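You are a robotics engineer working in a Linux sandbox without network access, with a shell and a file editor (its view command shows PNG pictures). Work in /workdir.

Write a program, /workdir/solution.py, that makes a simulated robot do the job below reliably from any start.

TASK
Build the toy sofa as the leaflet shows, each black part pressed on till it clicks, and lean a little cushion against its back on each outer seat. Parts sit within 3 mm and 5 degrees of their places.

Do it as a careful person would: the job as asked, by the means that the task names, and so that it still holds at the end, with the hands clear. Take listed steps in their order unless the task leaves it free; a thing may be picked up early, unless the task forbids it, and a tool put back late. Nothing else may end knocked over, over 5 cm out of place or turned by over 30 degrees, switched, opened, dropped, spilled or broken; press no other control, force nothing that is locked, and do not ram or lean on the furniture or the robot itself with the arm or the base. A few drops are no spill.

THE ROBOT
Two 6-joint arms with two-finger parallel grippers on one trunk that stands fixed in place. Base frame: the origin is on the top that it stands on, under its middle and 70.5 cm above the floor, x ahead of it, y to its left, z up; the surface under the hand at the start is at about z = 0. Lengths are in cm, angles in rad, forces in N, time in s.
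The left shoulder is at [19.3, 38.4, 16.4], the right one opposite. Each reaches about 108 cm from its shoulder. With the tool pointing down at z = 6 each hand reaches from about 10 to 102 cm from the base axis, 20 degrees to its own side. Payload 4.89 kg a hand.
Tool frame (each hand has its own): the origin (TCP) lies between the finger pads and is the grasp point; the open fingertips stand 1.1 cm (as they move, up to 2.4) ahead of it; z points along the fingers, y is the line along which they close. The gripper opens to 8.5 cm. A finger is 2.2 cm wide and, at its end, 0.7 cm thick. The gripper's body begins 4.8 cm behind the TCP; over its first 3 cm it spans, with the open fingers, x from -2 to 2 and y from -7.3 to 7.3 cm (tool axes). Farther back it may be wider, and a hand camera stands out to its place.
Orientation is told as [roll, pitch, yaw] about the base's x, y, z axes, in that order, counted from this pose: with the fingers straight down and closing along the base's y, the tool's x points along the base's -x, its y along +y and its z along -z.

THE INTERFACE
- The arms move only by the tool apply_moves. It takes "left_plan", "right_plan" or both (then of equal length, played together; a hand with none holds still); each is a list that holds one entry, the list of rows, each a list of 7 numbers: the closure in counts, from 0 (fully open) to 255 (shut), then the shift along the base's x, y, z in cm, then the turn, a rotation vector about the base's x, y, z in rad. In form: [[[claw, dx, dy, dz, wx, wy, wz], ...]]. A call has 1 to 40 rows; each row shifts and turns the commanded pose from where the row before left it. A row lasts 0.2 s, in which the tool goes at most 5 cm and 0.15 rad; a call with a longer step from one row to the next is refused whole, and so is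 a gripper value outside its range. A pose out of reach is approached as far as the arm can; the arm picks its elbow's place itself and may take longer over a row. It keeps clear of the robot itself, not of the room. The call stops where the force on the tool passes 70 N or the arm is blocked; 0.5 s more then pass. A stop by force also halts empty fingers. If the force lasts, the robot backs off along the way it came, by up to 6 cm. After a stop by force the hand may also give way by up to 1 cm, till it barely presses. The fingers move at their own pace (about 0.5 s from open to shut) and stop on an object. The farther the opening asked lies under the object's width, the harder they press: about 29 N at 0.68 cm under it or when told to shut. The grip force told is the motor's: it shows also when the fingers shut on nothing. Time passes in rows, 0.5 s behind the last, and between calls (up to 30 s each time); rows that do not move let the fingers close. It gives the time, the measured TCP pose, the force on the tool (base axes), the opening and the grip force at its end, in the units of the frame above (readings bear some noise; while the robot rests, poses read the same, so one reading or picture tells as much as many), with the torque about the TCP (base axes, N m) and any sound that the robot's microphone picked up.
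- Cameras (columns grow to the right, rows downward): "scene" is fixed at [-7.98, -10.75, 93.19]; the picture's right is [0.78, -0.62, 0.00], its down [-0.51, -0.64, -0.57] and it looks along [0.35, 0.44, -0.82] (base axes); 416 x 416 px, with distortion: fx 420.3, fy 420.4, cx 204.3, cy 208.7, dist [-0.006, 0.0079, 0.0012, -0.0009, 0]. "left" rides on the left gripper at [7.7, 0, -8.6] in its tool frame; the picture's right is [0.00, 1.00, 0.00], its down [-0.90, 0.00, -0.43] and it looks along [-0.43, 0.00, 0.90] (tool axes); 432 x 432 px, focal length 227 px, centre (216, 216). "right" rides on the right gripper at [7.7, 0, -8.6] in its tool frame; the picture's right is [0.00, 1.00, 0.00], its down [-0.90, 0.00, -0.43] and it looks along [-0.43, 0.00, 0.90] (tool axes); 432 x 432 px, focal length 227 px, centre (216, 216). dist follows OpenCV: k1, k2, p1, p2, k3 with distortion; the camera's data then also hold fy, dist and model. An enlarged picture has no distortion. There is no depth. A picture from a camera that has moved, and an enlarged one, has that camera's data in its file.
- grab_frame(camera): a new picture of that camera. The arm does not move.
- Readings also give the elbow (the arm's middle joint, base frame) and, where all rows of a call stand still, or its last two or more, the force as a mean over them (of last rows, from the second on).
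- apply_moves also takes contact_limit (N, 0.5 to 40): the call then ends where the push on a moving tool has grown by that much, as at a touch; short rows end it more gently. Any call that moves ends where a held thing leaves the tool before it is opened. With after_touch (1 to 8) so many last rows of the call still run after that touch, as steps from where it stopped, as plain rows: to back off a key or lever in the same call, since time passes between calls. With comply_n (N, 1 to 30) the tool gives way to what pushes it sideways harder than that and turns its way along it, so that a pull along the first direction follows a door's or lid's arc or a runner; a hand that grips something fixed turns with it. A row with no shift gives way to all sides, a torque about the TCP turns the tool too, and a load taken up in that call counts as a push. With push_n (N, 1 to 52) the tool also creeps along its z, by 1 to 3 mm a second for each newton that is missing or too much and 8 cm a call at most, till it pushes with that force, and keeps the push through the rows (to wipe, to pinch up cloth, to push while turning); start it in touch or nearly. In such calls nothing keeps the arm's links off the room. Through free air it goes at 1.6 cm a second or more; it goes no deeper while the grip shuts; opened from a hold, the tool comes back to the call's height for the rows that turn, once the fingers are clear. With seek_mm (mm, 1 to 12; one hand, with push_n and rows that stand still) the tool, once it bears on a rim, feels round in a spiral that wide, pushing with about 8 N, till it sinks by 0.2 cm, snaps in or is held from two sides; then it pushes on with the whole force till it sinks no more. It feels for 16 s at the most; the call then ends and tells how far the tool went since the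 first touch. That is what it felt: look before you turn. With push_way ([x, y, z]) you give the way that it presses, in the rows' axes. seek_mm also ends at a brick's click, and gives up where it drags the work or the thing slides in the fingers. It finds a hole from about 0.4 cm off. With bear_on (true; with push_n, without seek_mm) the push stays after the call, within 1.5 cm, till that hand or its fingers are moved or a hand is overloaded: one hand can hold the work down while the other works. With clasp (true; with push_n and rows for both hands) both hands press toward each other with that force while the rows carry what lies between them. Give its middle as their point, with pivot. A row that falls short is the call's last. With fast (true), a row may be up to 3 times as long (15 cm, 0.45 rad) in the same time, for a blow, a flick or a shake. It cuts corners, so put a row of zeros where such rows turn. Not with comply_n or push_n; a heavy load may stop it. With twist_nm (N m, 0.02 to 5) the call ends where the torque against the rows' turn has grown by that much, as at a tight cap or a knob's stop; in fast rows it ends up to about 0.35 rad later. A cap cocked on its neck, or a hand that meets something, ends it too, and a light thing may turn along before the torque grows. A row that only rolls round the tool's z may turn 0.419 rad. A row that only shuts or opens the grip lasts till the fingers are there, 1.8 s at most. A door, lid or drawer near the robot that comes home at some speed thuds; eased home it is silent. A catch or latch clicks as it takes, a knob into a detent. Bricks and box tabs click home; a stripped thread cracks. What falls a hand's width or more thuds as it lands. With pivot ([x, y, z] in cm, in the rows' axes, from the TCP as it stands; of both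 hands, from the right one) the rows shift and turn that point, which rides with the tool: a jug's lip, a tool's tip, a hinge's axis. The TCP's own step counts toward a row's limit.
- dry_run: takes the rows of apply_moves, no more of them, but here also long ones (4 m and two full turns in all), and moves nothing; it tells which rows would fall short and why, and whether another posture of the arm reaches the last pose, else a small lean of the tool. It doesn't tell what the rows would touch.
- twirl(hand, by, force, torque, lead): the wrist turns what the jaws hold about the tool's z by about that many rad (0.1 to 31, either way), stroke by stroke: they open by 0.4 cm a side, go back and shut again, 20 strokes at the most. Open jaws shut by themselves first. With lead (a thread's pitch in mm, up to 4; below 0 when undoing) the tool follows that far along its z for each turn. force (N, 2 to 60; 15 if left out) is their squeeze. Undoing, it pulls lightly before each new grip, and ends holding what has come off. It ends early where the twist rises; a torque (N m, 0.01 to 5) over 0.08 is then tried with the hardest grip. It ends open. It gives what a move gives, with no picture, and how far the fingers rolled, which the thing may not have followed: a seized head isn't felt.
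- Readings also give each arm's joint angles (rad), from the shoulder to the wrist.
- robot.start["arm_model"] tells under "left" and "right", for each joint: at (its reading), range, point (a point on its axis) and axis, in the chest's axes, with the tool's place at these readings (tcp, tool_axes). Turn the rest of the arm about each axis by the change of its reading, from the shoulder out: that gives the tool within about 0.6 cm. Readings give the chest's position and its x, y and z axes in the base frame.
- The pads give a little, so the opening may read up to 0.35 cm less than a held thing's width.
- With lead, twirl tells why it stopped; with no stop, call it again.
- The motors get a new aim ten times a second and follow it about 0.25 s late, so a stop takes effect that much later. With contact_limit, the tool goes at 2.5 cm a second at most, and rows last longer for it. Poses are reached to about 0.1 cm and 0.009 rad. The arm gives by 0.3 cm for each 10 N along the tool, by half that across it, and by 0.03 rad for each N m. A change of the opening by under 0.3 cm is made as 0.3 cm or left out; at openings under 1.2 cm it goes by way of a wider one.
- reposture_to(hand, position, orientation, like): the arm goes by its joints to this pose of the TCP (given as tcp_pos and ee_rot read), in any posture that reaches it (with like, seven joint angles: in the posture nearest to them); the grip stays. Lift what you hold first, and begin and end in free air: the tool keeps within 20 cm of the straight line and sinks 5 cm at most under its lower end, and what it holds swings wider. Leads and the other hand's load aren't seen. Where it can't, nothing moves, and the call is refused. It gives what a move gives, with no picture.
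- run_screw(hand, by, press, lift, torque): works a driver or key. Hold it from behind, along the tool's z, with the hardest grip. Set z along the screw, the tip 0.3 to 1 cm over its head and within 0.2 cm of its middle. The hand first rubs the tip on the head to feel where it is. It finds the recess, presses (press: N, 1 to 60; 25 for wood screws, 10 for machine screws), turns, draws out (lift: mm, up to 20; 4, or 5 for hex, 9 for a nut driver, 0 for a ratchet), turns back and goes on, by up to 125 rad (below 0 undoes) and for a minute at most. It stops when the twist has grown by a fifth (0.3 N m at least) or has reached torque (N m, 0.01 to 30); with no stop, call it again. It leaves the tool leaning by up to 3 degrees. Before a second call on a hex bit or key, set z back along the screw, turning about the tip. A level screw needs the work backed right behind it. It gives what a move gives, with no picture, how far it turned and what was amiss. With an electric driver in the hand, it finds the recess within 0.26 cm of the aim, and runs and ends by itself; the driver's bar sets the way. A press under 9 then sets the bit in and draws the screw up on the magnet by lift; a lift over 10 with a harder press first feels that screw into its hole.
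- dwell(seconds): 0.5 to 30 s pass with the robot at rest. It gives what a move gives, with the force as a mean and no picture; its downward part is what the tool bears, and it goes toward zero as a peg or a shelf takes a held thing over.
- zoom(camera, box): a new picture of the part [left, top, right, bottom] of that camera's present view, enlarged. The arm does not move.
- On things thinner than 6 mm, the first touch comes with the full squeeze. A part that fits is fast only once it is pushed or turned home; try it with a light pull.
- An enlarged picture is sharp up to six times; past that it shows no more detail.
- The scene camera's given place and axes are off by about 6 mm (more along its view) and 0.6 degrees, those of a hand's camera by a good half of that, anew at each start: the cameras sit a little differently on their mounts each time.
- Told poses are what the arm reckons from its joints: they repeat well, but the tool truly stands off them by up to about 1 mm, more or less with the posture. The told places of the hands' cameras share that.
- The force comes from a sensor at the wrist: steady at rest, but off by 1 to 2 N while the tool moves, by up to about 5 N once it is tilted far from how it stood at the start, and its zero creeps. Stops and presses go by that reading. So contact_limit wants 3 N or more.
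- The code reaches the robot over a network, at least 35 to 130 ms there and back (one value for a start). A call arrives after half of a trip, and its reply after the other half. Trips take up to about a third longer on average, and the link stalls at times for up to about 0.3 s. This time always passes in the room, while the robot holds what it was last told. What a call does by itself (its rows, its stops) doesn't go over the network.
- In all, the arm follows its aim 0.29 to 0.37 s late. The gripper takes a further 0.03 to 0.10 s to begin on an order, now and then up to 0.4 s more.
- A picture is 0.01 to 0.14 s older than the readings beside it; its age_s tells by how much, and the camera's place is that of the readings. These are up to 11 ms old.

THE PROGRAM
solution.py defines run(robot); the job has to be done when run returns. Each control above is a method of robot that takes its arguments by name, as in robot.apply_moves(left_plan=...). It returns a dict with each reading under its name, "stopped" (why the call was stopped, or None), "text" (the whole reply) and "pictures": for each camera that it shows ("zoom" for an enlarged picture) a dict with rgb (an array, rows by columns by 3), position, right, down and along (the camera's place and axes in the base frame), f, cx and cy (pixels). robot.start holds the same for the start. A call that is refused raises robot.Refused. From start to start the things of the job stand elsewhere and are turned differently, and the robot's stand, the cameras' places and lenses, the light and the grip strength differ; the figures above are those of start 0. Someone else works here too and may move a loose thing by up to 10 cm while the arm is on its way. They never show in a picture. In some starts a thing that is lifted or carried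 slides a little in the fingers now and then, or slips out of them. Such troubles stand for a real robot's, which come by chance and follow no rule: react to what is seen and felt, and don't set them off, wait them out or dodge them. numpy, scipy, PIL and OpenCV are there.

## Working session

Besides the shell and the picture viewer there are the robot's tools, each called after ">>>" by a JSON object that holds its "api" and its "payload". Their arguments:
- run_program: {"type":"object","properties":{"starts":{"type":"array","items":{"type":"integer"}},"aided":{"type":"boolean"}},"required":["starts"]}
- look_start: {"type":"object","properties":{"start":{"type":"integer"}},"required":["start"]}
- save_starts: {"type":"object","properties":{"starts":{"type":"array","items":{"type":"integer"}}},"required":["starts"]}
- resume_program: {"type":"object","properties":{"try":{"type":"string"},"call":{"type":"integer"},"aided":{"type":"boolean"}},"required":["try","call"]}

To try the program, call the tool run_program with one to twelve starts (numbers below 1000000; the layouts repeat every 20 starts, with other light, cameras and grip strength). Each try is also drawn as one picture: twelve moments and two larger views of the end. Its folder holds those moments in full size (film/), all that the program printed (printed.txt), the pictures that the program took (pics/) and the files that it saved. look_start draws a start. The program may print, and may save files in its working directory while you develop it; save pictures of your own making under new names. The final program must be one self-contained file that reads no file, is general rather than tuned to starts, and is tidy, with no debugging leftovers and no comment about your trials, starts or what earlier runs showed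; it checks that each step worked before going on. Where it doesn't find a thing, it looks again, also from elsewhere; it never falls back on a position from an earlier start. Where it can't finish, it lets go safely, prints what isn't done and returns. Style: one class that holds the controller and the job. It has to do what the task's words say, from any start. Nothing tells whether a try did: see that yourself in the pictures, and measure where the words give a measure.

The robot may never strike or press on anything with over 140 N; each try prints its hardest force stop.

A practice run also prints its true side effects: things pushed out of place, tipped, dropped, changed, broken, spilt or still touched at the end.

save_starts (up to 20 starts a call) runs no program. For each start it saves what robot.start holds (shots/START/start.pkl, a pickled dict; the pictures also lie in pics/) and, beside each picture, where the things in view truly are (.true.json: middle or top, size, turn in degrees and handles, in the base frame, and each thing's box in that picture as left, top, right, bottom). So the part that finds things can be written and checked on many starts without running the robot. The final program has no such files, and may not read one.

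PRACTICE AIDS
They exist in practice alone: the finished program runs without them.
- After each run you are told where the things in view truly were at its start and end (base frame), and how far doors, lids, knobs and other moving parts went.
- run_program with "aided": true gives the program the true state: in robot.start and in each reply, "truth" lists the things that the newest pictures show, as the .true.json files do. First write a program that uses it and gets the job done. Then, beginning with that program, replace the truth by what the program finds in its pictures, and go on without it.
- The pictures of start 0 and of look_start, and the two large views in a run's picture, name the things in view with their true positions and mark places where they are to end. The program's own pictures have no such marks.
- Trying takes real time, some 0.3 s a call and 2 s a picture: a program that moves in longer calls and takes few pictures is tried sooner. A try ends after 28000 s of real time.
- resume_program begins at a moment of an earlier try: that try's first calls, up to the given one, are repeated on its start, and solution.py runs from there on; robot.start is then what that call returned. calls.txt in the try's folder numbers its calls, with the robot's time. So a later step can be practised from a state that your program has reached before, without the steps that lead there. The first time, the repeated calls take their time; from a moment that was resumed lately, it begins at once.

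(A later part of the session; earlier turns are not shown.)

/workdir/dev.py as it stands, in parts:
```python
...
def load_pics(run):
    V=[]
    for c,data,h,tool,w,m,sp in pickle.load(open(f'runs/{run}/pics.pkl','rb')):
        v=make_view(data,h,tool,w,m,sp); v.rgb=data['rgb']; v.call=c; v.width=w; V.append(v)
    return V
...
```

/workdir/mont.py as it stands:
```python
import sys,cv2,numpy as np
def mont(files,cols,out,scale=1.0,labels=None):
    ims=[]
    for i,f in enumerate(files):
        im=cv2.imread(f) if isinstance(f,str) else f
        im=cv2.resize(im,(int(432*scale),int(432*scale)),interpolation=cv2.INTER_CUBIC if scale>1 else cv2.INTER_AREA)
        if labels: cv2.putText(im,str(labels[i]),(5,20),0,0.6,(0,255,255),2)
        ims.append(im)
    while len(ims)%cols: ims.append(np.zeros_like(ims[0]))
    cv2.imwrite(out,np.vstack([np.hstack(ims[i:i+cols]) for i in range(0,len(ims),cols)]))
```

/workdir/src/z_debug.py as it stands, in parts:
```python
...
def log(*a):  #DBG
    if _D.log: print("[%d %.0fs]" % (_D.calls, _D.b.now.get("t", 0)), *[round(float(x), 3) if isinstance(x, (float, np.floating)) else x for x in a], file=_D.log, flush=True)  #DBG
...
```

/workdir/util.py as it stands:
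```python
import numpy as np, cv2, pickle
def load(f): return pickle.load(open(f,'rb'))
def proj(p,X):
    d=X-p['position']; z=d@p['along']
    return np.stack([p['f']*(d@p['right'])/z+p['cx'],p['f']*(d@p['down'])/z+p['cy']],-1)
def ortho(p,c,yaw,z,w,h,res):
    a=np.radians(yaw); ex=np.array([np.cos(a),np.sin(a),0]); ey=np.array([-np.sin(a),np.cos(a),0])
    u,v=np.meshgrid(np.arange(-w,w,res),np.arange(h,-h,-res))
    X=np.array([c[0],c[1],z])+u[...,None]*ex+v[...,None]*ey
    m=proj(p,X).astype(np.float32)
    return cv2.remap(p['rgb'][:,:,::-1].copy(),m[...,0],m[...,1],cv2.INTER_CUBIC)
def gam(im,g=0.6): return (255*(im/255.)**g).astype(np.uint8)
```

```bash
cd /workdir; ls runs/014_start0 | head -30; cat runs/014_start0/printed.txt | head; cut -c1-200 runs/014_start0/log.txt | sed 's/stopped in row.*force on the tool changed.*/TOUCH/' | head -120
```

```text
calls.txt
film
film.png
log.txt
pics
pics.pkl
printed.txt
solution.py
state_126.pkl
state_148.pkl
state_163.pkl
state_196.pkl
state_223.pkl
state_282.pkl
state_318.pkl
state_343.pkl
state_374.pkl
state_404.pkl
state_51.pkl
state_76.pkl
state_99.pkl
Trying the left arm anew: the fingers did not close on the arm as planned.
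Trying the right arm anew: the arm does not go onto its pegs.
The sofa is built.
[11 14s] frame search [(0.99, array([30. , 30.8])), (0.62, array([24.6, 60.8]))]
[16 35s] place frame [1.0] [0.58, 0.83]
[16 35s] calib right 0.821 [30.36 30.52  1.6 ] -156.572 [ 0.01 -0.    0.2 ] [-0.07 -0.14  0.  ]
[19 39s] calib right 0.857 [30.63 30.75  1.6 ] -156.537 [-0.15  0.19  0.22] [ 0.04 -0.41 -0.05]
[22 43s] calib right 0.851 [30.62 30.74  1.6 ] -156.495 [-0.14  0.22  0.22] [ 0.09 -0.4  -0.08]
[25 52s] calib right 0.859 [30.61 30.77  1.6 ] -156.441 [-0.17  0.24  0.22] [ 0.14 -0.36 -0.16]
[25 52s] calib shares [0.8532110091743119, 0.8547008547008547, 0.8738738738738738, 0.8632478632478633]
[30 61s] place frame [0.99] [0.82, 0.76]
[30 61s] calib left 0.811 [30.43 31.44  1.6 ] -156.501 [-0.01 -0.    0.65] [-0.03  0.1   0.  ]
[33 66s] calib left 0.822 [30.81 31.09  1.6 ] -156.369 [-0.34  0.12  0.66] [-0.08 -0.17 -0.12]
[36 70s] calib left 0.867 [30.56 30.68  1.6 ] -156.411 [-0.57 -0.03  0.68] [ 0.38 -0.18 -0.09]
[39 79s] calib left 0.877 [30.57 30.71  1.6 ] -156.326 [-0.63 -0.01  0.66] [ 0.41 -0.06 -0.17]
[39 79s] calib shares [0.8063063063063063, 0.912621359223301, 0.9459459459459459, 0.8725490196078431]
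[45 90s] stock [31.    8.71] se2(32.0,14.1,1.5)0.92 cu2(47.4,16.5,2.8)0.91 se2(23.3,11.3,1.5)0.89 se2(40.7,11.4,1.5)0.89 cu2(47.4,9.1,2.8)0.87 cu2(54.4,9.8,2.8)0.79
[51 105s] stock [22.   59.71] ba2(32.9,62.5,3.8)0.85 he2(23.7,57.6,1.7)0.98 se2(32.0,14.1,1.5)0.92 cu2(47.4,16.5,2.8)0.91 se2(23.3,11.3,1.5)0.89 se2(40.7,11.4,1.5)0.89 cu2(47.4,9.1,2.8)0.87 ar0(6.7,75
[51 105s] tray [(0.71, array([34.98, 12.64]), 0.0), (0.55, array([37.08, 12.64]), 0.0)]
[51 105s] tray [(0.66, array([28.01, 62.51]), 90.0), (0.38, array([28.01, 53.81]), 90.0)]
[51 105s] ===== left seat
[54 139s] stock [32.04 14.12] ba2(32.9,62.5,3.8)0.85 he2(23.7,57.6,1.7)0.98 cu2(47.4,16.5,2.8)0.91 se2(32.1,14.2,1.5)0.89 se2(23.3,11.3,1.5)0.89 se2(40.7,11.4,1.5)0.89 cu2(47.4,9.1,2.8)0.87 ar0(6.7,75
[54 139s] inspected seat [32.07 14.16  1.49] top [ 0. -0.  1.] x [-1.   -0.02  0.  ] proof 0.76 score 0.893
[58 150s] plan right cost 2.294 width 5.6 grasp [ 0.   -0.5   1.26] [ 0. -0. -1.] tilts 0.0 0.0 to [25.02 28.93  3.4 ]
[59 150s] hover 69.0 0.986 [ 0.06  0.05 -0.03] 0.37
[62 156s] gripped 5.59 26.8 [0.0, 0.1, 1.2] [-0.   -0.03 -0.03]
[66 161s] check frame 218.0 0.82 [0.04 0.06 0.01] 0.129 [0.03 0.02 0.  ]
[67 161s] in hand 26.4 [0.98, 0.97] [-0.02 -0.08  0.03] [-0.11  0.51 -0.07] [0.07 0.09 0.03] 5.59
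[70 163s] in hand 27.4 [1.0, 0.99] [0.01 0.   0.05] [ 0.01  0.19 -0.06] [0.07 0.09 0.03] 5.59
[71 163s] check frame 130.0 0.97 [ 0.01 -0.07 -0.01] 0.014 [0.03 0.03 0.  ]
[73 168s] lowered [ 0.06  0.04 -0.  ] [-0.6, 0.0, 5.0] None
[74 169s]   > None snap
[74 169s] pushed [ 0.02  0.05 -0.15] [-1.9, -5.0, 17.6]
[76 173s] ===== right seat
[79 175s] stock [23.35 11.32] ba2(32.9,62.5,3.8)0.85 he2(23.7,57.6,1.7)0.98 cu2(47.4,16.5,2.8)0.91 se2(40.7,11.4,1.5)0.89 se2(23.4,11.4,1.5)0.87 cu2(47.4,9.1,2.8)0.87 ar0(6.7,75.1,1.6)0.85 cu2(54.4,9.
[79 175s] inspected seat [23.38 11.42  1.49] top [-0.  0.  1.] x [-1.   -0.07 -0.  ] proof 0.764 score 0.871
[81 180s] plan right cost 2.325 width 5.6 grasp [0.5  0.   1.26] [ 0.  0. -1.] tilts 0.0 0.0 to [35.69 33.57  3.4 ]
[82 180s] hover 68.0 0.956 [ 0.14  0.05 -0.03] 0.278
[85 185s] gripped 5.59 25.6 [-0.1, 0.5, 0.9] [-0.04 -0.02  0.04]
[89 191s] check frame 270.0 0.87 [-0.    0.03  0.  ] 0.065 [0.02 0.02 0.  ]
[90 191s] in hand 26.4 [1.0, 0.98] [-0.12 -0.01  0.  ] [-0.08  0.48  0.03] [0.07 0.09 0.03] 5.59
[93 194s] in hand 30.4 [1.0, 0.99] [-0.05 -0.02  0.03] [-0.08  0.22 -0.12] [0.07 0.09 0.03] 5.59
[94 194s] check frame 145.0 0.95 [ 0.02 -0.04 -0.01] 0.087 [0.03 0.02 0.  ]
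[96 198s] lowered [0.02 0.01 0.01] [-0.9, -0.7, 6.9] None
[97 200s]   > None snap
[97 200s] pushed [-0.01 -0.   -0.11] [-2.8, -4.2, 16.9]
[99 204s] ===== middle seat
[104 210s] stock [40.71 11.36] ba2(32.9,62.5,3.8)0.85 he2(23.7,57.6,1.7)0.98 cu2(47.4,16.5,2.8)0.91 cu2(47.4,9.1,2.8)0.87 ar0(6.7,75.1,1.6)0.85 se2(40.7,11.4,1.5)0.84 cu2(54.4,9.8,2.8)0.79 ar0(22.4,44
[104 210s] inspected seat [40.74 11.44  1.49] top [-0.  0.  1.] x [-1.    0.04 -0.  ] proof 0.798 score 0.839
[108 217s] plan right cost 1.783 width 5.6 grasp [-0.    0.    1.26] [ 0.  0. -1.] tilts 0.0 0.0 to [30.39 31.25  3.4 ]
[109 217s] hover 68.0 1.0 [ 0.14  0.   -0.03] 0.177
[112 223s] gripped 5.59 25.6 [0.3, 0.3, 1.3] [0.02 0.07 0.03]
[116 228s] check frame 269.0 0.93 [-0.03  0.02 -0.01] 0.11 [0.02 0.02 0.  ]
[117 228s] in hand 29.4 [0.91, 0.43] [-0.01 -0.07 -0.01] [0.01 0.63 0.02] [0.08 0.1  0.03] 5.59
[120 230s] in hand 14.8 [0.74, 0.54] [-0.   -0.04 -0.01] [0.07 0.15 0.13] [0.07 0.09 0.03] 5.59
[121 230s] check frame 167.0 0.92 [-0.    0.05 -0.01] 0.024 [0.02 0.03 0.  ]
[123 235s] lowered [0.01 0.04 0.03] [0.3, 0.0, 8.6] None
[124 236s]   > None snap
[124 236s] pushed [ 0.    0.02 -0.05] [-2.4, -5.6, 17.0]
[126 240s] ===== left arm
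[131 255s] stock [ 6.66 75.06] ba2(32.9,62.5,3.8)0.85 he2(23.7,57.6,1.7)0.98 cu2(47.4,16.5,2.8)0.91 cu2(47.4,9.1,2.8)0.87 ar0(6.5,75.3,1.1)0.85 cu2(54.4,9.8,2.8)0.79 ar0(22.4,44.8,1.6)0.74
[134 259s] inspected arm [ 6.51 75.29  1.09] top [-0.99 -0.1  -0.  ] x [-0.  0.  1.] proof 0.591 score 0.851
[136 264s] plan left cost 6.59 width 6.6 grasp [0.93 0.   0.  ] [-1.  0. -0.] tilts 0.0 0.0 to [26.98 12.64  1.6 ]
[137 264s] hover 70.0 0.9 [-0.09  0.02 -0.01] 0.228
[140 269s] gripped 6.6 25.1 [0.4, 0.4, 0.9] [0.03 0.01 0.06]
[144 279s] in hand 27.0 [1.0, 0.83] [-0.08 -0.02  0.02] [-0.03  1.25  0.06] [0.08 0.09 0.04] 6.6
[146 284s] lowered [ 0.04 -0.07  0.  ] [-1.1, 0.6, 0.3] TOUCH
[148 287s] ===== left arm
[151 290s] stock [26.98 12.64] ba2(32.9,62.5,3.8)0.85 he2(23.7,57.6,1.7)0.98 ar0(26.9,12.6,1.6)0.94 cu2(47.4,16.5,2.8)0.91 cu2(47.4,9.1,2.8)0.87 cu2(54.4,9.8,2.8)0.79 ar0(22.4,44.8,1.6)0.74
[154 297s] inspected arm [26.9  12.57  1.59] top [1. 0. 0.] x [ 0.  0. -1.] proof 1.0 score 0.941
[158 306s] plan right cost 4.602 width 6.6 grasp [-1.04  0.    1.81] [ 0.5   0.   -0.87] tilts 1.047 0.524 to [21.04 27.79  4.7 ]
[159 306s] hover 56.8 0.937 [ 0.15  0.02 -0.03] 0.537
[162 312s] gripped 5.59 0.1 [-1.2, -0.8, 3.3] [ 0.03  0.02 -0.05]
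[162 312s] MISHAP the fingers did not close on the arm as planned 
[163 314s] ===== left arm
[168 320s] stock [27.06 12.6 ] ba2(32.9,62.5,3.8)0.85 he2(23.7,57.6,1.7)0.98 ar0(24.2,11.5,1.6)0.94 cu2(47.4,16.5,2.8)0.91 cu2(47.4,9.1,2.8)0.87 cu2(54.4,9.8,2.8)0.79 ar0(22.4,44.8,1.6)0.74
[171 322s] stock [24.15 11.51] ar0(24.2,11.5,1.6)1.00 ba2(32.9,62.5,3.8)0.85 he2(23.7,57.6,1.7)0.98 cu2(47.4,16.5,2.8)0.91 cu2(47.4,9.1,2.8)0.87 cu2(54.4,9.8,2.8)0.79 ar0(22.4,44.8,1.6)0.74
[174 325s] inspected arm [24.16 11.51  1.59] top [ 1.    0.02 -0.  ] x [-0.  0. -1.] proof 1.0 score 0.997
[178 332s] plan right cost 4.73 width 6.6 grasp [-1.04  0.    1.81] [ 0.5   0.   -0.87] tilts 1.047 0.524 to [21.04 27.79  4.7 ]
[179 332s] hover 56.8 0.944 [ 0.03 -0.01 -0.02] 0.312
[182 338s] gripped 6.6 24.7 [-1.2, -0.9, 3.3] [ 0.02 -0.01  0.  ]
[186 347s] check frame 298.0 0.96 [-0.02 -0.01 -0.  ] 0.004 [0.02 0.02 0.  ]
[187 347s] in hand 36.0 [0.89, 0.85] [ 0.09 -0.05  0.01] [-0.05  1.88  0.06] [0.06 0.11 0.04] 6.6
[190 350s] in hand 50.0 [0.9, 1.0] [-0.12 -0.02  0.26] [ 0.06  9.91 -0.06] [0.11 0.24 0.09] 6.6
[191 350s] check frame 123.0 0.95 [ 0.07  0.01 -0.  ] 0.135 [0.05 0.04 0.01]
[193 354s] lowered [0.13 0.06 0.62] [-1.1, -0.7, 2.2] TOUCH
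[194 370s]   > stopped in row 4 (right hand): it sank and bears again, or is held from two sides; the commanded pose is now t snap
[194 370s] seek [ 0.76 -0.05 -0.36] ['the right tool went since the first touch: [0.66, -0.07, -1.02]']
[196 373s] ===== right arm
[201 378s] stock [22.42 44.78] ba2(32.9,62.5,3.8)0.85 he2(23.7,57.6,1.7)0.98 cu2(47.4,16.5,2.8)0.91 ar0(22.6,44.7,1.1)0.86 cu2(47.4,9.1,2.8)0.87 cu2(54.4,9.8,2.8)0.79
[204 385s] inspected arm [22.62 44.72  1.09] top [-0.66 -0.75 -0.  ] x [-0. -0.  1.] proof 0.751 score 0.862
[205 385s] dry right [26.98 12.64  2.94] right hand would fall short: row 7, 8, 9, 10, 11 (row 7: the arm would meet the robot's body; short by 0.7 cm and 0.14 rad; another posture of the arm
[206 385s] dry right [26.98 12.64  2.53] right hand would fall short: row 5, 6, 7 (row 5: the arm would meet the robot's body; short by 3.0 cm and 0.122 rad; another posture of the arm reache
[207 385s] dry right [26.98 12.64  2.53] right hand would fall short: row 11, 12, 13, 14, 15 (row 11: the arm would meet the robot's body; short by 0.7 cm and 0.262 rad; another posture of th
[208 385s] dry right [26.98 12.64  2.94] right hand would fall short: row 6, 7, 8, 9 (row 6: the arm would meet the robot's body; short by 0.6 cm and 0.122 rad; another posture of the arm rea
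[209 385s] dry right [27.31 12.64  2.84] right hand would fall short: row 16 (row 16: the arm would meet the robot's body; short by 0.9 cm and 0.0 rad; another posture of the arm reaches the 
[211 397s] plan right cost 6.299 width 4.6 grasp [ 1.58 -0.42  0.  ] [-0.97  0.26  0.  ] tilts 0.262 0.262 to [26.98 12.64  1.6 ]
[212 397s] hover 71.0 1.0 [-0.02  0.05 -0.04] 0.281
[215 402s] gripped 4.61 26.4 [-1.2, 0.8, 3.1] [-0.02  0.03  0.07]
[219 411s] in hand 45.0 [1.0, 1.0] [-0.11 -0.04  0.01] [-0.11  0.   -0.01] [0.07 0.08 0.02] 4.61
[221 415s] lowered [ 0.02  0.04 -0.05] [0.3, 0.1, 0.8] TOUCH
[223 419s] ===== right arm
[228 423s] stock [26.98 12.64] ba2(32.9,62.5,3.8)0.85 he2(23.7,57.6,1.7)0.98 ar0(27.0,12.7,1.6)0.93 cu2(47.4,16.5,2.8)0.91 cu2(47.4,9.1,2.8)0.87 cu2(54.4,9.8,2.8)0.79
[231 428s] inspected arm [26.96 12.65  1.59] top [ 1.    0.01 -0.  ] x [-0. -0. -1.] proof 1.0 score 0.929
[235 435s] plan right cost 4.329 width 6.6 grasp [-1.04  0.    1.81] [ 0.5   0.   -0.87] tilts 1.047 0.524 to [39.34 35.74  4.7 ]
[236 435s] hover 56.8 0.93 [ 0.05  0.04 -0.02] 0.434
[239 441s] gripped 6.6 25.2 [-1.3, -0.2, 3.8] [-0.06  0.    0.05]
[243 447s] check frame 262.8 0.79 [ 0.15 -0.26 -0.  ] 0.388 [0.05 0.03 0.  ]
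[244 447s] in hand 50.0 [0.94, 1.0] [-0.12 -0.01  0.3 ] [-0.05  7.03  0.11] [0.1  0.19 0.06] 6.6
[247 450s] in hand 49.0 [0.9, 0.92] [ 0.04  0.02 -0.05] [-0.01  2.28  0.  ] [0.06 0.1  0.04] 6.6
[248 450s] check frame 105.0 0.74 [ 0.09  0.02 -0.  ] 0.14 [0.09 0.06 0.01]
[250 454s] lowered [ 0.01 -0.03  2.03] [1.5, 0.8, 3.3] TOUCH
[254 458s] check frame 271.4 0.76 [ 0.2   0.12 -0.  ] 0.083 [0.06 0.03 0.  ]
[255 458s] in hand 50.0 [0.98, 0.98] [-0.07  0.   -0.03] [ 0.13  0.16 -0.08] [0.05 0.1  0.04] 6.6
[258 462s] in hand 50.0 [0.92, 0.9] [0.09 0.02 0.02] [-0.04  1.25 -0.05] [0.05 0.1  0.04] 6.6
[259 462s] check frame 90.4 0.82 [-0.06 -0.03 -0.  ] 0.027 [0.09 0.06 0.01]
[261 465s] lowered [ 0.03 -0.02  2.05] [2.0, 1.1, 3.8] TOUCH
[265 470s] check frame 271.4 0.78 [ 0.27  0.13 -0.  ] 0.004 [0.04 0.02 0.  ]
[266 470s] in hand 50.0 [0.96, 0.96] [-0.07 -0.03 -0.02] [ 0.26  0.34 -0.07] [0.05 0.1  0.04] 6.6
[269 473s] in hand 49.0 [0.94, 1.0] [0.04 0.01 0.04] [-0.14  3.74  0.2 ] [0.1  0.26 0.15] 6.6
[270 473s] check frame 87.0 0.78 [-0.01  0.01 -0.  ] 0.262 [0.1  0.07 0.01]
[272 476s] lowered [ 0.02 -0.01  2.09] [1.4, 1.2, 3.7] TOUCH
[273 478s] MISHAP the arm does not go onto its pegs 
```

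```bash
cd /workdir && cat > lg.sh <<'E'
#!/bin/bash
# lg.sh RUN lo hi : compact log
awk -v lo=${2:-0} -v hi=${3:-99999} '{n=substr($1,2)+0; if(n>=lo&&n<=hi) print}' runs/$1/log.txt | sed 's/stopped in row.*force on the tool changed.*/TOUCH/; s/stopped in row [0-9]* ([a-z]* hand): //; s/the commanded pose is now.\{0,3\}//; s/the [a-z]* tool went since the first touch://; s/  */ /g' | cut -c1-${4:-170}
E
chmod +x lg.sh; ./lg.sh 014_start0 274 | grep -v "stock\|inspected\|hover" ; echo; ./lg.sh 014_start2 50 330 | grep -v "inspected\|hover\|check frame"
```

```text
[277 486s] in hand 49.0 [0.98, 0.96] [-0.05 0.01 -0.08] [ 0.08 0.97 -0.13] [0.05 0.09 0.04] 6.6
[279 491s] lowered [-0.05 0.01 0.18] [-1.4, -0.4, 2.3] TOUCH
[282 497s] ===== right arm
[294 512s] plan right cost 4.329 width 6.6 grasp [-1.04 0. 1.81] [ 0.5 0. -0.87] tilts 1.047 0.524 to [39.97 35.75 4.7 ]
[298 518s] gripped 6.6 26.0 [-0.8, -0.7, 3.7] [-0.02 0.02 0.06]
[302 524s] check frame 272.2 0.97 [ 0.48 0.19 -0.01] 0.229 [0.03 0.02 0. ]
[303 524s] in hand 50.0 [0.88, 1.0] [-0.1 0.02 0.3 ] [ 0.1 7.24 -0.07] [0.1 0.19 0.06] 6.6
[306 528s] in hand 49.0 [0.98, 0.84] [ 0.04 0.04 -0.01] [-0.1 1.49 0.05] [0.05 0.1 0.03] 6.6
[307 528s] check frame 103.2 0.95 [-0.04 -0.04 -0. ] 0.273 [0.07 0.05 0.01]
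[309 532s] lowered [-0.08 -0.02 0.91] [0.1, 0.5, 1.9] TOUCH
[310 541s] > it sank and bears again, or is held from two sides; None
[310 541s] seek [-0.11 0.25 0.19] [' [-0.11, 0.24, -0.73]']
[311 542s] pushed [-0.1 0.26 0.15] [1.1, -1.9, 17.4]
[316 553s] press touch 0.12
[317 555s] > None snap
[317 555s] press 15 0.0 [-1.6, -2.7, 14.1] snap
[318 556s] ===== back
[325 572s] plan left cost 2.348 width 2.2 grasp [-0. 0. 2.07] [ 0. 0. -1.] tilts 0.0 0.0 to [33.17 27.71 5.7 ]
[329 578s] gripped 2.19 27.2 [0.2, -0.5, 0.3] [ 0. -0.05 -0.08]
[333 584s] check frame 241.0 0.9 [-0.24 0. -0.01] 0.352 [0.03 0.03 0. ]
[334 584s] in hand 42.4 [0.93, 0.91] [-0. 0.02 0.04] [ 0.24 -0.59 0.13] [0.12 0.1 0.02] 2.19
[337 587s] in hand 29.6 [0.9, 0.86] [-0. 0.01 0. ] [ 0.11 -0.04 -0.18] [0.13 0.1 0.03] 2.19
[338 587s] check frame 116.0 0.97 [ 0.08 0.06 -0. ] 0.147 [0.03 0.03 0.01]
[340 592s] lowered [-0.03 0.02 0.07] [-0.7, -0.3, 1.4] TOUCH
[341 593s] > None snap
[341 593s] pushed [-0.04 0. -0.06] [-5.4, 0.3, 16.4]
[343 597s] ===== head roll
[353 608s] dry left [33.04 27.78 11.87] left hand would fall short: row 16 (row 16: the arm would meet the robot's body; short by 0.8 cm and 0.0 rad; another posture of t
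[354 608s] dry left [33.04 27.78 11.87] left hand would fall short: row 15 (row 15: the arm would meet the robot's body; short by 0.7 cm and 0.0 rad; another posture of t
[356 614s] plan left cost 2.818 width 2.2 grasp [-0.48 0. 1.79] [ 0.26 0. -0.97] tilts 0.262 0.262 to [33.04 27.78 10.2 ]
[360 620s] gripped 2.19 26.8 [-0.3, -0.8, 0.3] [ 0. -0.03 -0.02]
[364 626s] check frame 184.4 0.96 [-0.05 -0.03 -0.01] 0.142 [0.05 0.03 0. ]
[365 626s] in hand 13.0 [0.65, 0.65] [ 0.01 -0. 0.02] [-0. 0.36 -0.01] [0.1 0.11 0.05] 2.19
[368 629s] in hand 4.0 [0.2, 0.2] [-0.02 0.04 -0. ] [0.04 0.21 0.16] [0.13 0.14 0.05] 2.19
[369 629s] check frame 152.0 0.93 [ 0.02 0.05 -0.01] 0.099 [0.03 0.03 0. ]
[371 633s] lowered [ 0.04 -0.03 0.66] [-0.9, 0.0, 1.8] TOUCH
[372 636s] > it sank and bears again, or is held from two sides; snap
[372 636s] seek [ 0.02 -0.07 -0.03] [' [-0.01, -0.01, -0.09]']
[374 639s] ===== left cushion
[381 654s] plan right cost 3.965 width 4.6 grasp [-0. 1.22 2.62] [ 0. -0.26 -0.97] tilts 0.262 0.012 to [26.82 27.4 6.63]
[385 659s] gripped 4.61 24.6 [-0.6, -0.2, 2.3] [0.03 0.06 0.07]
[389 666s] check frame 223.6 0.97 [ 0. 0.01 -0.01] 0.144 [0.05 0.03 0. ]
[390 666s] in hand 32.0 [0.97, 1.0] [ 0.02 -0.01 0.03] [ 0.05 -0.33 0.03] [0.08 0.13 0.02] 4.61
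[393 669s] in hand 32.0 [1.0, 1.0] [-0.04 -0.01 -0.02] [ 0.02 -0.08 0.03] [0.08 0.12 0.02] 4.61
[394 669s] check frame 107.8 0.96 [ 0.12 0.02 -0. ] 0.097 [0.04 0.03 0. ]
[396 674s] lowered [0.03 0.02 0.12] [-0.1, 0.1, 1.8] TOUCH
[401 679s] check frame 241.0 0.92 [-0.01 0.01 -0.01] 0.195 [0.04 0.03 0. ]
[404 686s] cushion 44.0 1.0 [5.74 1.36 5.04] lean 17.574 0.091 3.258
[404 686s] ===== right cushion
[409 694s] plan right cost 4.074 width 4.6 grasp [ 0. -1.22 2.62] [ 0. 0.26 -0.97] tilts 0.262 0.012 to [37.48 32.27 6.63]
[413 700s] gripped 4.61 25.7 [0.0, 0.3, 1.7] [-0. 0.07 0.1 ]
[417 705s] check frame 254.0 0.84 [ 0.01 0.02 -0.01] 0.059 [0.04 0.03 0. ]
[418 705s] in hand 32.0 [0.87, 1.0] [-0.21 0.05 0.38] [-0.04 2.57 -0.24] [0.21 0.29 0.04] 4.61
[421 708s] in hand 31.0 [0.94, 0.91] [0.03 0.03 0.01] [ 0. 0.71 -0.08] [0.08 0.11 0.02] 4.61
[422 708s] check frame 182.8 0.76 [-0.14 0.01 0. ] 0.014 [0.03 0.02 0. ]
[424 713s] lowered [ 0.03 -0.04 -0.33] [-0.2, 0.0, 1.8] None
[429 718s] check frame 291.8 0.88 [ 0.1 -0.05 -0.01] 0.039 [0.04 0.03 0. ]
[432 720s] cushion 44.0 1.0 [5.73 1.38 5.04] lean 17.718 0.111 3.399
[432 720s] cushion 44.0 1.0 [-5.74 1.32 5.04] lean 19.782 0.065 5.467
[432 720s] RESULT built
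[434 727s] end; cpu 96.23 pics 105

[54 110s] stock [22. 31.31] ba2(28.3,28.9,3.8)0.93 se2(35.7,-23.8,1.5)0.95 cu2(42.4,-18.7,2.8)0.95 se2(19.1,-21.1,1.5)0.91 cu2(42.4,-26.0,2.8)0.93 he2(22.9,28.0,1.7)0.92 
[54 110s] tray [(0.9, array([ 29.86, -22.39]), 0.0), (0.58, array([ 25.66, -22.39]), 0.0)]
[54 110s] tray [(0.57, array([23.3 , 29.65]), 81.0), (0.5, array([18.5 , 25.75]), 172.79999999999998)]
[54 110s] ===== left seat
[59 149s] stock [ 35.72 -23.76] ba2(28.3,28.9,3.8)0.93 se2(35.7,-23.6,1.5)0.95 cu2(42.4,-18.7,2.8)0.95 se2(19.1,-21.1,1.5)0.91 cu2(42.4,-26.0,2.8)0.93 he2(22.9,28.0,1.7)0
[61 152s] plan right cost 2.378 width 5.6 grasp [0.5 0. 1.26] [ 0. 0. -1.] tilts 0.0 0.0 to [23.94 4.13 3.4 ]
[65 158s] gripped 5.59 28.9 [0.0, -0.7, 1.5] [ 0.07 0.04 -0.06]
[68 162s] > the held thing left the tool; e measured one None
[68 162s] MISHAP the right hand was stopped on its way: the held thing left the tool; e measured one 
[69 164s] ===== left seat
[69 164s] search for ['seat'] [ 38. -15.69 2. ]
[72 167s] stock [ 38. -15.69] ba2(28.3,28.9,3.8)0.93 cu2(42.5,-18.6,2.8)0.99 se2(37.6,-21.1,1.5)0.95 se2(19.1,-21.1,1.5)0.91 he2(22.9,28.0,1.7)0.92 se2(27.9,-18.7,1.5)0.8
[75 172s] stock [ 37.64 -21.08] ba2(28.3,28.9,3.8)0.93 cu2(42.3,-18.4,2.8)0.98 se2(19.1,-21.1,1.5)0.91 he2(22.9,28.0,1.7)0.92 se2(37.6,-21.0,1.5)0.86 se2(27.9,-18.7,1.5)0
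[77 174s] plan right cost 2.305 width 5.6 grasp [-0.5 0. 1.26] [ 0. 0. -1.] tilts 0.0 0.0 to [23.94 4.13 3.4 ]
[81 180s] gripped 5.59 28.8 [0.8, 0.2, 1.1] [-0.07 0.02 0.1 ]
[86 186s] in hand 28.4 [0.75, 0.37] [0.01 0.04 0.04] [ 0.06 0.82 -0.07] [0.08 0.11 0.03] 5.59
[89 188s] in hand 31.4 [0.94, 0.61] [-0.02 0.04 0.02] [-0.09 0.05 -0.16] [0.07 0.1 0.03] 5.59
[92 192s] lowered [-0.01 0.04 1.03] [0.1, -0.4, 0.8] TOUCH
[93 196s] > it sank and bears again, or is held from two sides; snap
[93 196s] seek [-0.08 -0.06 0.01] [' [-0.06, -0.06, -1.02]']
[95 200s] ===== right seat
[98 203s] stock [ 19.1 -21.09] ba2(28.3,28.9,3.8)0.93 cu2(42.3,-18.4,2.8)0.98 se2(19.0,-21.0,1.5)0.96 he2(22.9,28.0,1.7)0.92 se2(27.9,-18.7,1.5)0.85 ar0(20.7,40.7,1.6)0.8
[102 214s] plan left cost 2.366 width 5.6 grasp [ 0. -0.5 1.26] [ 0. -0. -1.] tilts 0.0 0.0 to [35.22 1.79 3.4 ]
[106 220s] gripped 5.59 27.9 [-0.2, 0.7, 1.6] [-0.04 0.04 0.02]
[111 225s] in hand 14.2 [0.58, 0.44] [-0.03 -0.04 -0.01] [-0.05 0.85 0.16] [0.08 0.1 0.04] 5.59
[114 228s] in hand 12.6 [0.63, 0.46] [ 0.01 -0. 0. ] [-0.02 0.73 -0.01] [0.08 0.1 0.04] 5.59
[117 232s] lowered [ 0.05 -0.02 0.89] [0.3, 0.6, 0.4] TOUCH
[118 236s] > it sank and bears again, or is held from two sides; snap
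[118 236s] seek [-0.04 0.01 -0.05] [' [-0.09, 0.03, -0.92]']
[120 240s] ===== middle seat
[125 246s] stock [ 27.91 -18.69] ba2(28.3,28.9,3.8)0.93 cu2(42.3,-18.4,2.8)0.98 he2(22.9,28.0,1.7)0.92 ar0(20.7,40.7,1.6)0.83 ar0(20.0,20.8,1.6)0.81 cu2(54.1,-27.9,2.3)0.
[125 246s] search for ['seat'] [ 29. -18.61 2. ]
[128 250s] stock [ 29. -18.61] ba2(28.3,28.9,3.8)0.93 cu2(42.4,-18.6,2.8)0.97 he2(22.9,28.0,1.7)0.92 se2(27.8,-18.6,1.5)0.85 ar0(20.7,40.7,1.6)0.83 ar0(20.0,20.8,1.6)0.81
[131 254s] stock [ 27.85 -18.65] ba2(28.3,28.9,3.8)0.93 cu2(42.4,-18.6,2.8)0.97 he2(22.9,28.0,1.7)0.92 ar0(20.7,40.7,1.6)0.83 ar0(20.0,20.8,1.6)0.81 cu2(42.4,-26.6,2.8)0.
[136 262s] plan left cost 1.846 width 5.6 grasp [0. 0. 1.26] [ 0. -0. -1.] tilts 0.0 0.0 to [29.53 2.98 3.4 ]
[140 268s] gripped 5.59 28.7 [-0.2, 0.3, 0.5] [-0.02 -0.03 -0. ]
[145 274s] in hand 25.4 [0.68, 0.55] [0.03 0.04 0.07] [-0.11 0.65 -0.22] [0.11 0.11 0.05] 5.59
[148 277s] in hand 9.8 [0.41, 0.49] [-0.31 -0.04 0.13] [-0.01 3.53 0.12] [0.18 0.24 0.07] 5.59
[151 281s] lowered [ 0.11 -0.01 1.05] [0.5, 0.1, 1.0] TOUCH
[152 298s] seek [-0.43 0.06 0.82] [' [-0.54, 0.1, -0.23]']
[157 303s] in hand 25.4 [0.59, 0.95] [-0.19 -0.04 -0.57] [-0.16 -5.61 0.31] [0.2 0.3 0.09] 5.59
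[160 306s] in hand 16.4 [0.76, 0.75] [-0.02 -0.02 -0.01] [-0.02 -0.13 0.05] [0.08 0.1 0.04] 5.59
[163 310s] lowered [ 0.07 -0.05 1.29] [0.7, -0.5, -0.1] TOUCH
[164 327s] seek [0.4 0.39 1.01] [' [0.32, 0.45, -0.29]']
[169 332s] in hand 22.4 [0.79, 0.99] [-0.15 0. -0.27] [ 0.01 -2.18 -0.04] [0.21 0.28 0.09] 5.59
[172 335s] in hand 17.4 [0.87, 0.86] [ 0.04 -0. 0.14] [-0.02 1.65 -0.06] [0.08 0.09 0.04] 5.59
[175 339s] lowered [0.02 0. 1.23] [0.9, -0.1, 0.5] TOUCH
[176 356s] seek [-0.03 0.62 0.97] [' [-0.07, 0.61, -0.25]']
[177 358s] MISHAP the seat does not go onto its pegs 
[181 365s] in hand 29.4 [0.79, 0.75] [-0.1 0.01 -0.1 ] [ 0.18 -0.27 -0.28] [0.09 0.1 0.04] 5.59
[183 369s] lowered [ 0.01 -0.05 0.6 ] [-0.1, 0.5, 0.9] TOUCH
[186 376s] ===== middle seat
[189 378s] stock [ 27.78 -18.21] ba2(28.3,28.9,3.8)0.93 cu2(42.4,-18.6,2.8)0.97 he2(22.9,28.0,1.7)0.92 se2(27.7,-18.6,1.5)0.86 ar0(20.7,40.7,1.6)0.83 ar0(20.0,20.8,1.6)0.
[191 381s] plan left cost 1.794 width 5.6 grasp [0. 0. 1.26] [ 0. -0. -1.] tilts 0.0 0.0 to [28.49 3.09 3.4 ]
[195 388s] gripped 5.59 29.0 [0.1, 0.6, 0.2] [-0.04 -0.05 -0.06]
[200 393s] in hand 28.6 [1.0, 1.0] [-0. -0.03 0.02] [-0. 0.54 -0.16] [0.07 0.09 0.03] 5.59
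[203 396s] in hand 15.6 [0.78, 0.78] [ 0. -0.01 0.01] [ 0.03 -0.01 0.07] [0.07 0.1 0.03] 5.59
[206 400s] lowered [ 0.02 -0.01 0.82] [0.2, 0.1, 0.0] TOUCH
[207 404s] > it sank and bears again, or is held from two sides; snap
[207 404s] seek [-0.01 0.07 -0.11] [' [-0.04, 0.08, -0.92]']
[209 408s] ===== left arm
[212 412s] stock [20.72 40.74] ba2(28.3,28.9,3.8)0.93 cu2(42.4,-18.6,2.8)0.97 he2(22.9,28.0,1.7)0.92 ar0(20.7,40.7,1.6)0.88 ar0(20.0,20.8,1.6)0.81 cu2(42.4,-26.6,2.8)0.73
[216 417s] dry left [23.97 35. 16.97] left hand would fall short: row 17, 18, 19, 20 (row 17: the arm would meet the robot's body; short by 0.3 cm and 0.122 rad; no clear
[223 439s] plan right cost 7.79 width 4.6 grasp [-2.34 0. -0. ] [ 1. -0. 0.] tilts 0.0 0.0 to [ 32.36 -22.39 1.6 ]
[227 445s] gripped 4.59 28.4 [0.7, -0.2, 2.2] [-0.05 -0.04 0.05]
[231 454s] in hand 28.2 [0.99, 0.91] [0.06 0.14 0.05] [ 0.33 0.03 -0.01] [0.06 0.09 0.03] 4.59
[233 459s] lowered [ 0.07 -0.02 -0.06] [0.2, -0.2, 1.3] TOUCH
[235 462s] ===== left arm
[238 465s] stock [ 32.36 -22.39] ba2(28.3,28.9,3.8)0.93 ar0(32.4,-22.9,1.6)1.00 cu2(42.4,-18.6,2.8)0.97 he2(22.9,28.0,1.7)0.92 ar0(20.0,20.8,1.6)0.81 cu2(42.4,-26.6,2.8)0
[248 484s] plan right cost 4.502 width 6.6 grasp [-1.04 0. 1.81] [ 0.5 0. -0.87] tilts 1.047 0.524 to [18.48 6.36 4.7 ]
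[252 490s] gripped 5.59 0.1 [3.1, 0.6, -0.9] [-0.09 -0.03 -0.09]
[252 490s] MISHAP the fingers did not close on the arm as planned 
[253 492s] ===== left arm
[256 496s] stock [ 32.39 -22.99] ba2(28.3,28.9,3.8)0.93 cu2(42.4,-18.6,2.8)0.97 he2(22.9,28.0,1.7)0.92 ar0(20.0,20.8,1.6)0.81 cu2(42.4,-26.6,2.8)0.73 cu2(54.1,-27.9,2.3)0
[259 498s] stock [ 26.29 -24.22] ba2(28.3,28.9,3.8)0.93 cu2(42.4,-18.6,2.8)0.97 he2(22.9,28.0,1.7)0.92 ar0(20.0,20.8,1.6)0.81 ar0(24.5,-25.3,1.6)0.79 cu2(42.4,-26.6,2.8)0
[262 503s] stock [ 24.51 -25.35] ba2(28.3,28.9,3.8)0.93 cu2(42.4,-18.6,2.8)0.97 he2(22.9,28.0,1.7)0.92 ar0(24.5,-25.3,1.6)0.88 ar0(20.0,20.8,1.6)0.81 cu2(42.4,-26.6,2.8)0
[272 526s] plan left cost 4.817 width 6.6 grasp [-1.08 0. 1.08] [ 0.71 0. -0.71] tilts 0.785 0.785 to [18.48 6.36 4.7 ]
[276 531s] gripped 6.59 28.5 [0.6, -1.1, -0.5] [0.06 0.02 0.03]
[281 538s] in hand 36.0 [1.0, 1.0] [0.07 0. 0.05] [ 0.07 -1.17 -0.1 ] [0.09 0.12 0.04] 6.59
[284 542s] in hand 36.0 [1.0, 1.0] [0.01 0. 0.01] [-0.01 -0.21 0.05] [0.09 0.12 0.04] 6.59
[287 547s] > TOUCH
[287 547s] lowered [ 0.03 -0. -0.1 ] [-1.2, -1.0, 0.2] TOUCH
[289 550s] ===== right arm
[292 553s] stock [20.03 20.75] ba2(28.3,28.9,3.8)0.93 ar0(20.0,20.9,1.6)0.98 cu2(42.4,-18.6,2.8)0.97 he2(22.9,28.0,1.7)0.92 cu2(42.4,-26.6,2.8)0.73 cu2(54.1,-27.9,2.3)0.6
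[299 569s] plan right cost 6.262 width 4.6 grasp [-1.34 0.5 0. ] [ 1. -0. 0.] tilts 0.0 0.0 to [ 32.36 -22.39 1.6 ]
[303 575s] gripped 4.59 29.4 [0.1, 0.7, 1.2] [-0.01 -0.02 -0.07]
[306 580s] > the held thing left the tool; e measured one thud
[306 580s] MISHAP the right hand was stopped on its way: the held thing left the tool; e measured one 
[306 580s] ===== right arm
[306 580s] search for ['arm'] [29. 12.06 2. ]
[309 582s] stock [29. 12.06] ba2(28.3,28.9,3.8)0.93 cu2(42.4,-18.6,2.8)0.97 ar0(27.5,12.5,1.1)0.87 he2(22.8,28.1,1.7)0.90 cu2(42.4,-26.6,2.8)0.73 cu2(54.1,-27.9,2.3)0.67
[312 590s] stock [27.53 12.54] ba2(28.3,28.9,3.8)0.93 cu2(42.4,-18.6,2.8)0.97 ar0(27.7,12.6,1.1)0.87 he2(22.8,28.1,1.7)0.90 cu2(42.4,-26.6,2.8)0.73 cu2(54.1,-27.9,2.3)0.6
[322 619s] plan left cost 5.547 width 4.6 grasp [-1.34 0. 0. ] [ 1. -0. 0.] tilts 0.0 0.0 to [ 21.86 -22.39 1.6 ]
[326 625s] gripped 4.59 28.8 [0.1, -0.3, 0.5] [-0.01 -0.08 0.01]
[330 632s] in hand 33.2 [0.83, 0.39] [ 0.06 -0.02 0.03] [0.1 0.4 0.35] [0.09 0.1 0.04] 4.59
```

```bash
cd /workdir && cat > pk.py <<'E'
exec(open('dev.py').read())
ims=[]
for a in sys.argv[1:]:
    run,calls=a.split(':'); V={v.call:v for v in load_pics(run)}
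    for c in calls.split(','):
        v=V[int(c)]; im=cv2.resize(gam(v.rgb[:,:,::-1].copy(),.6),(400,400),interpolation=cv2.INTER_AREA); cv2.putText(im,'%s %s %s'%(run[4:],c,v.hand),(4,16),0,.55,(0,0,255),1); ims.append(im)
while len(ims)%4: ims.append(ims[0]*0)
cv2.imwrite('v/a.png',np.vstack([np.hstack(ims[k:k+4]) for k in range(0,len(ims),4)]))
E
python3 pk.py 014_start0:187,190,244,247 014_start2:111,114,137,145,148,157,160,200
```

```text
(no output)
```

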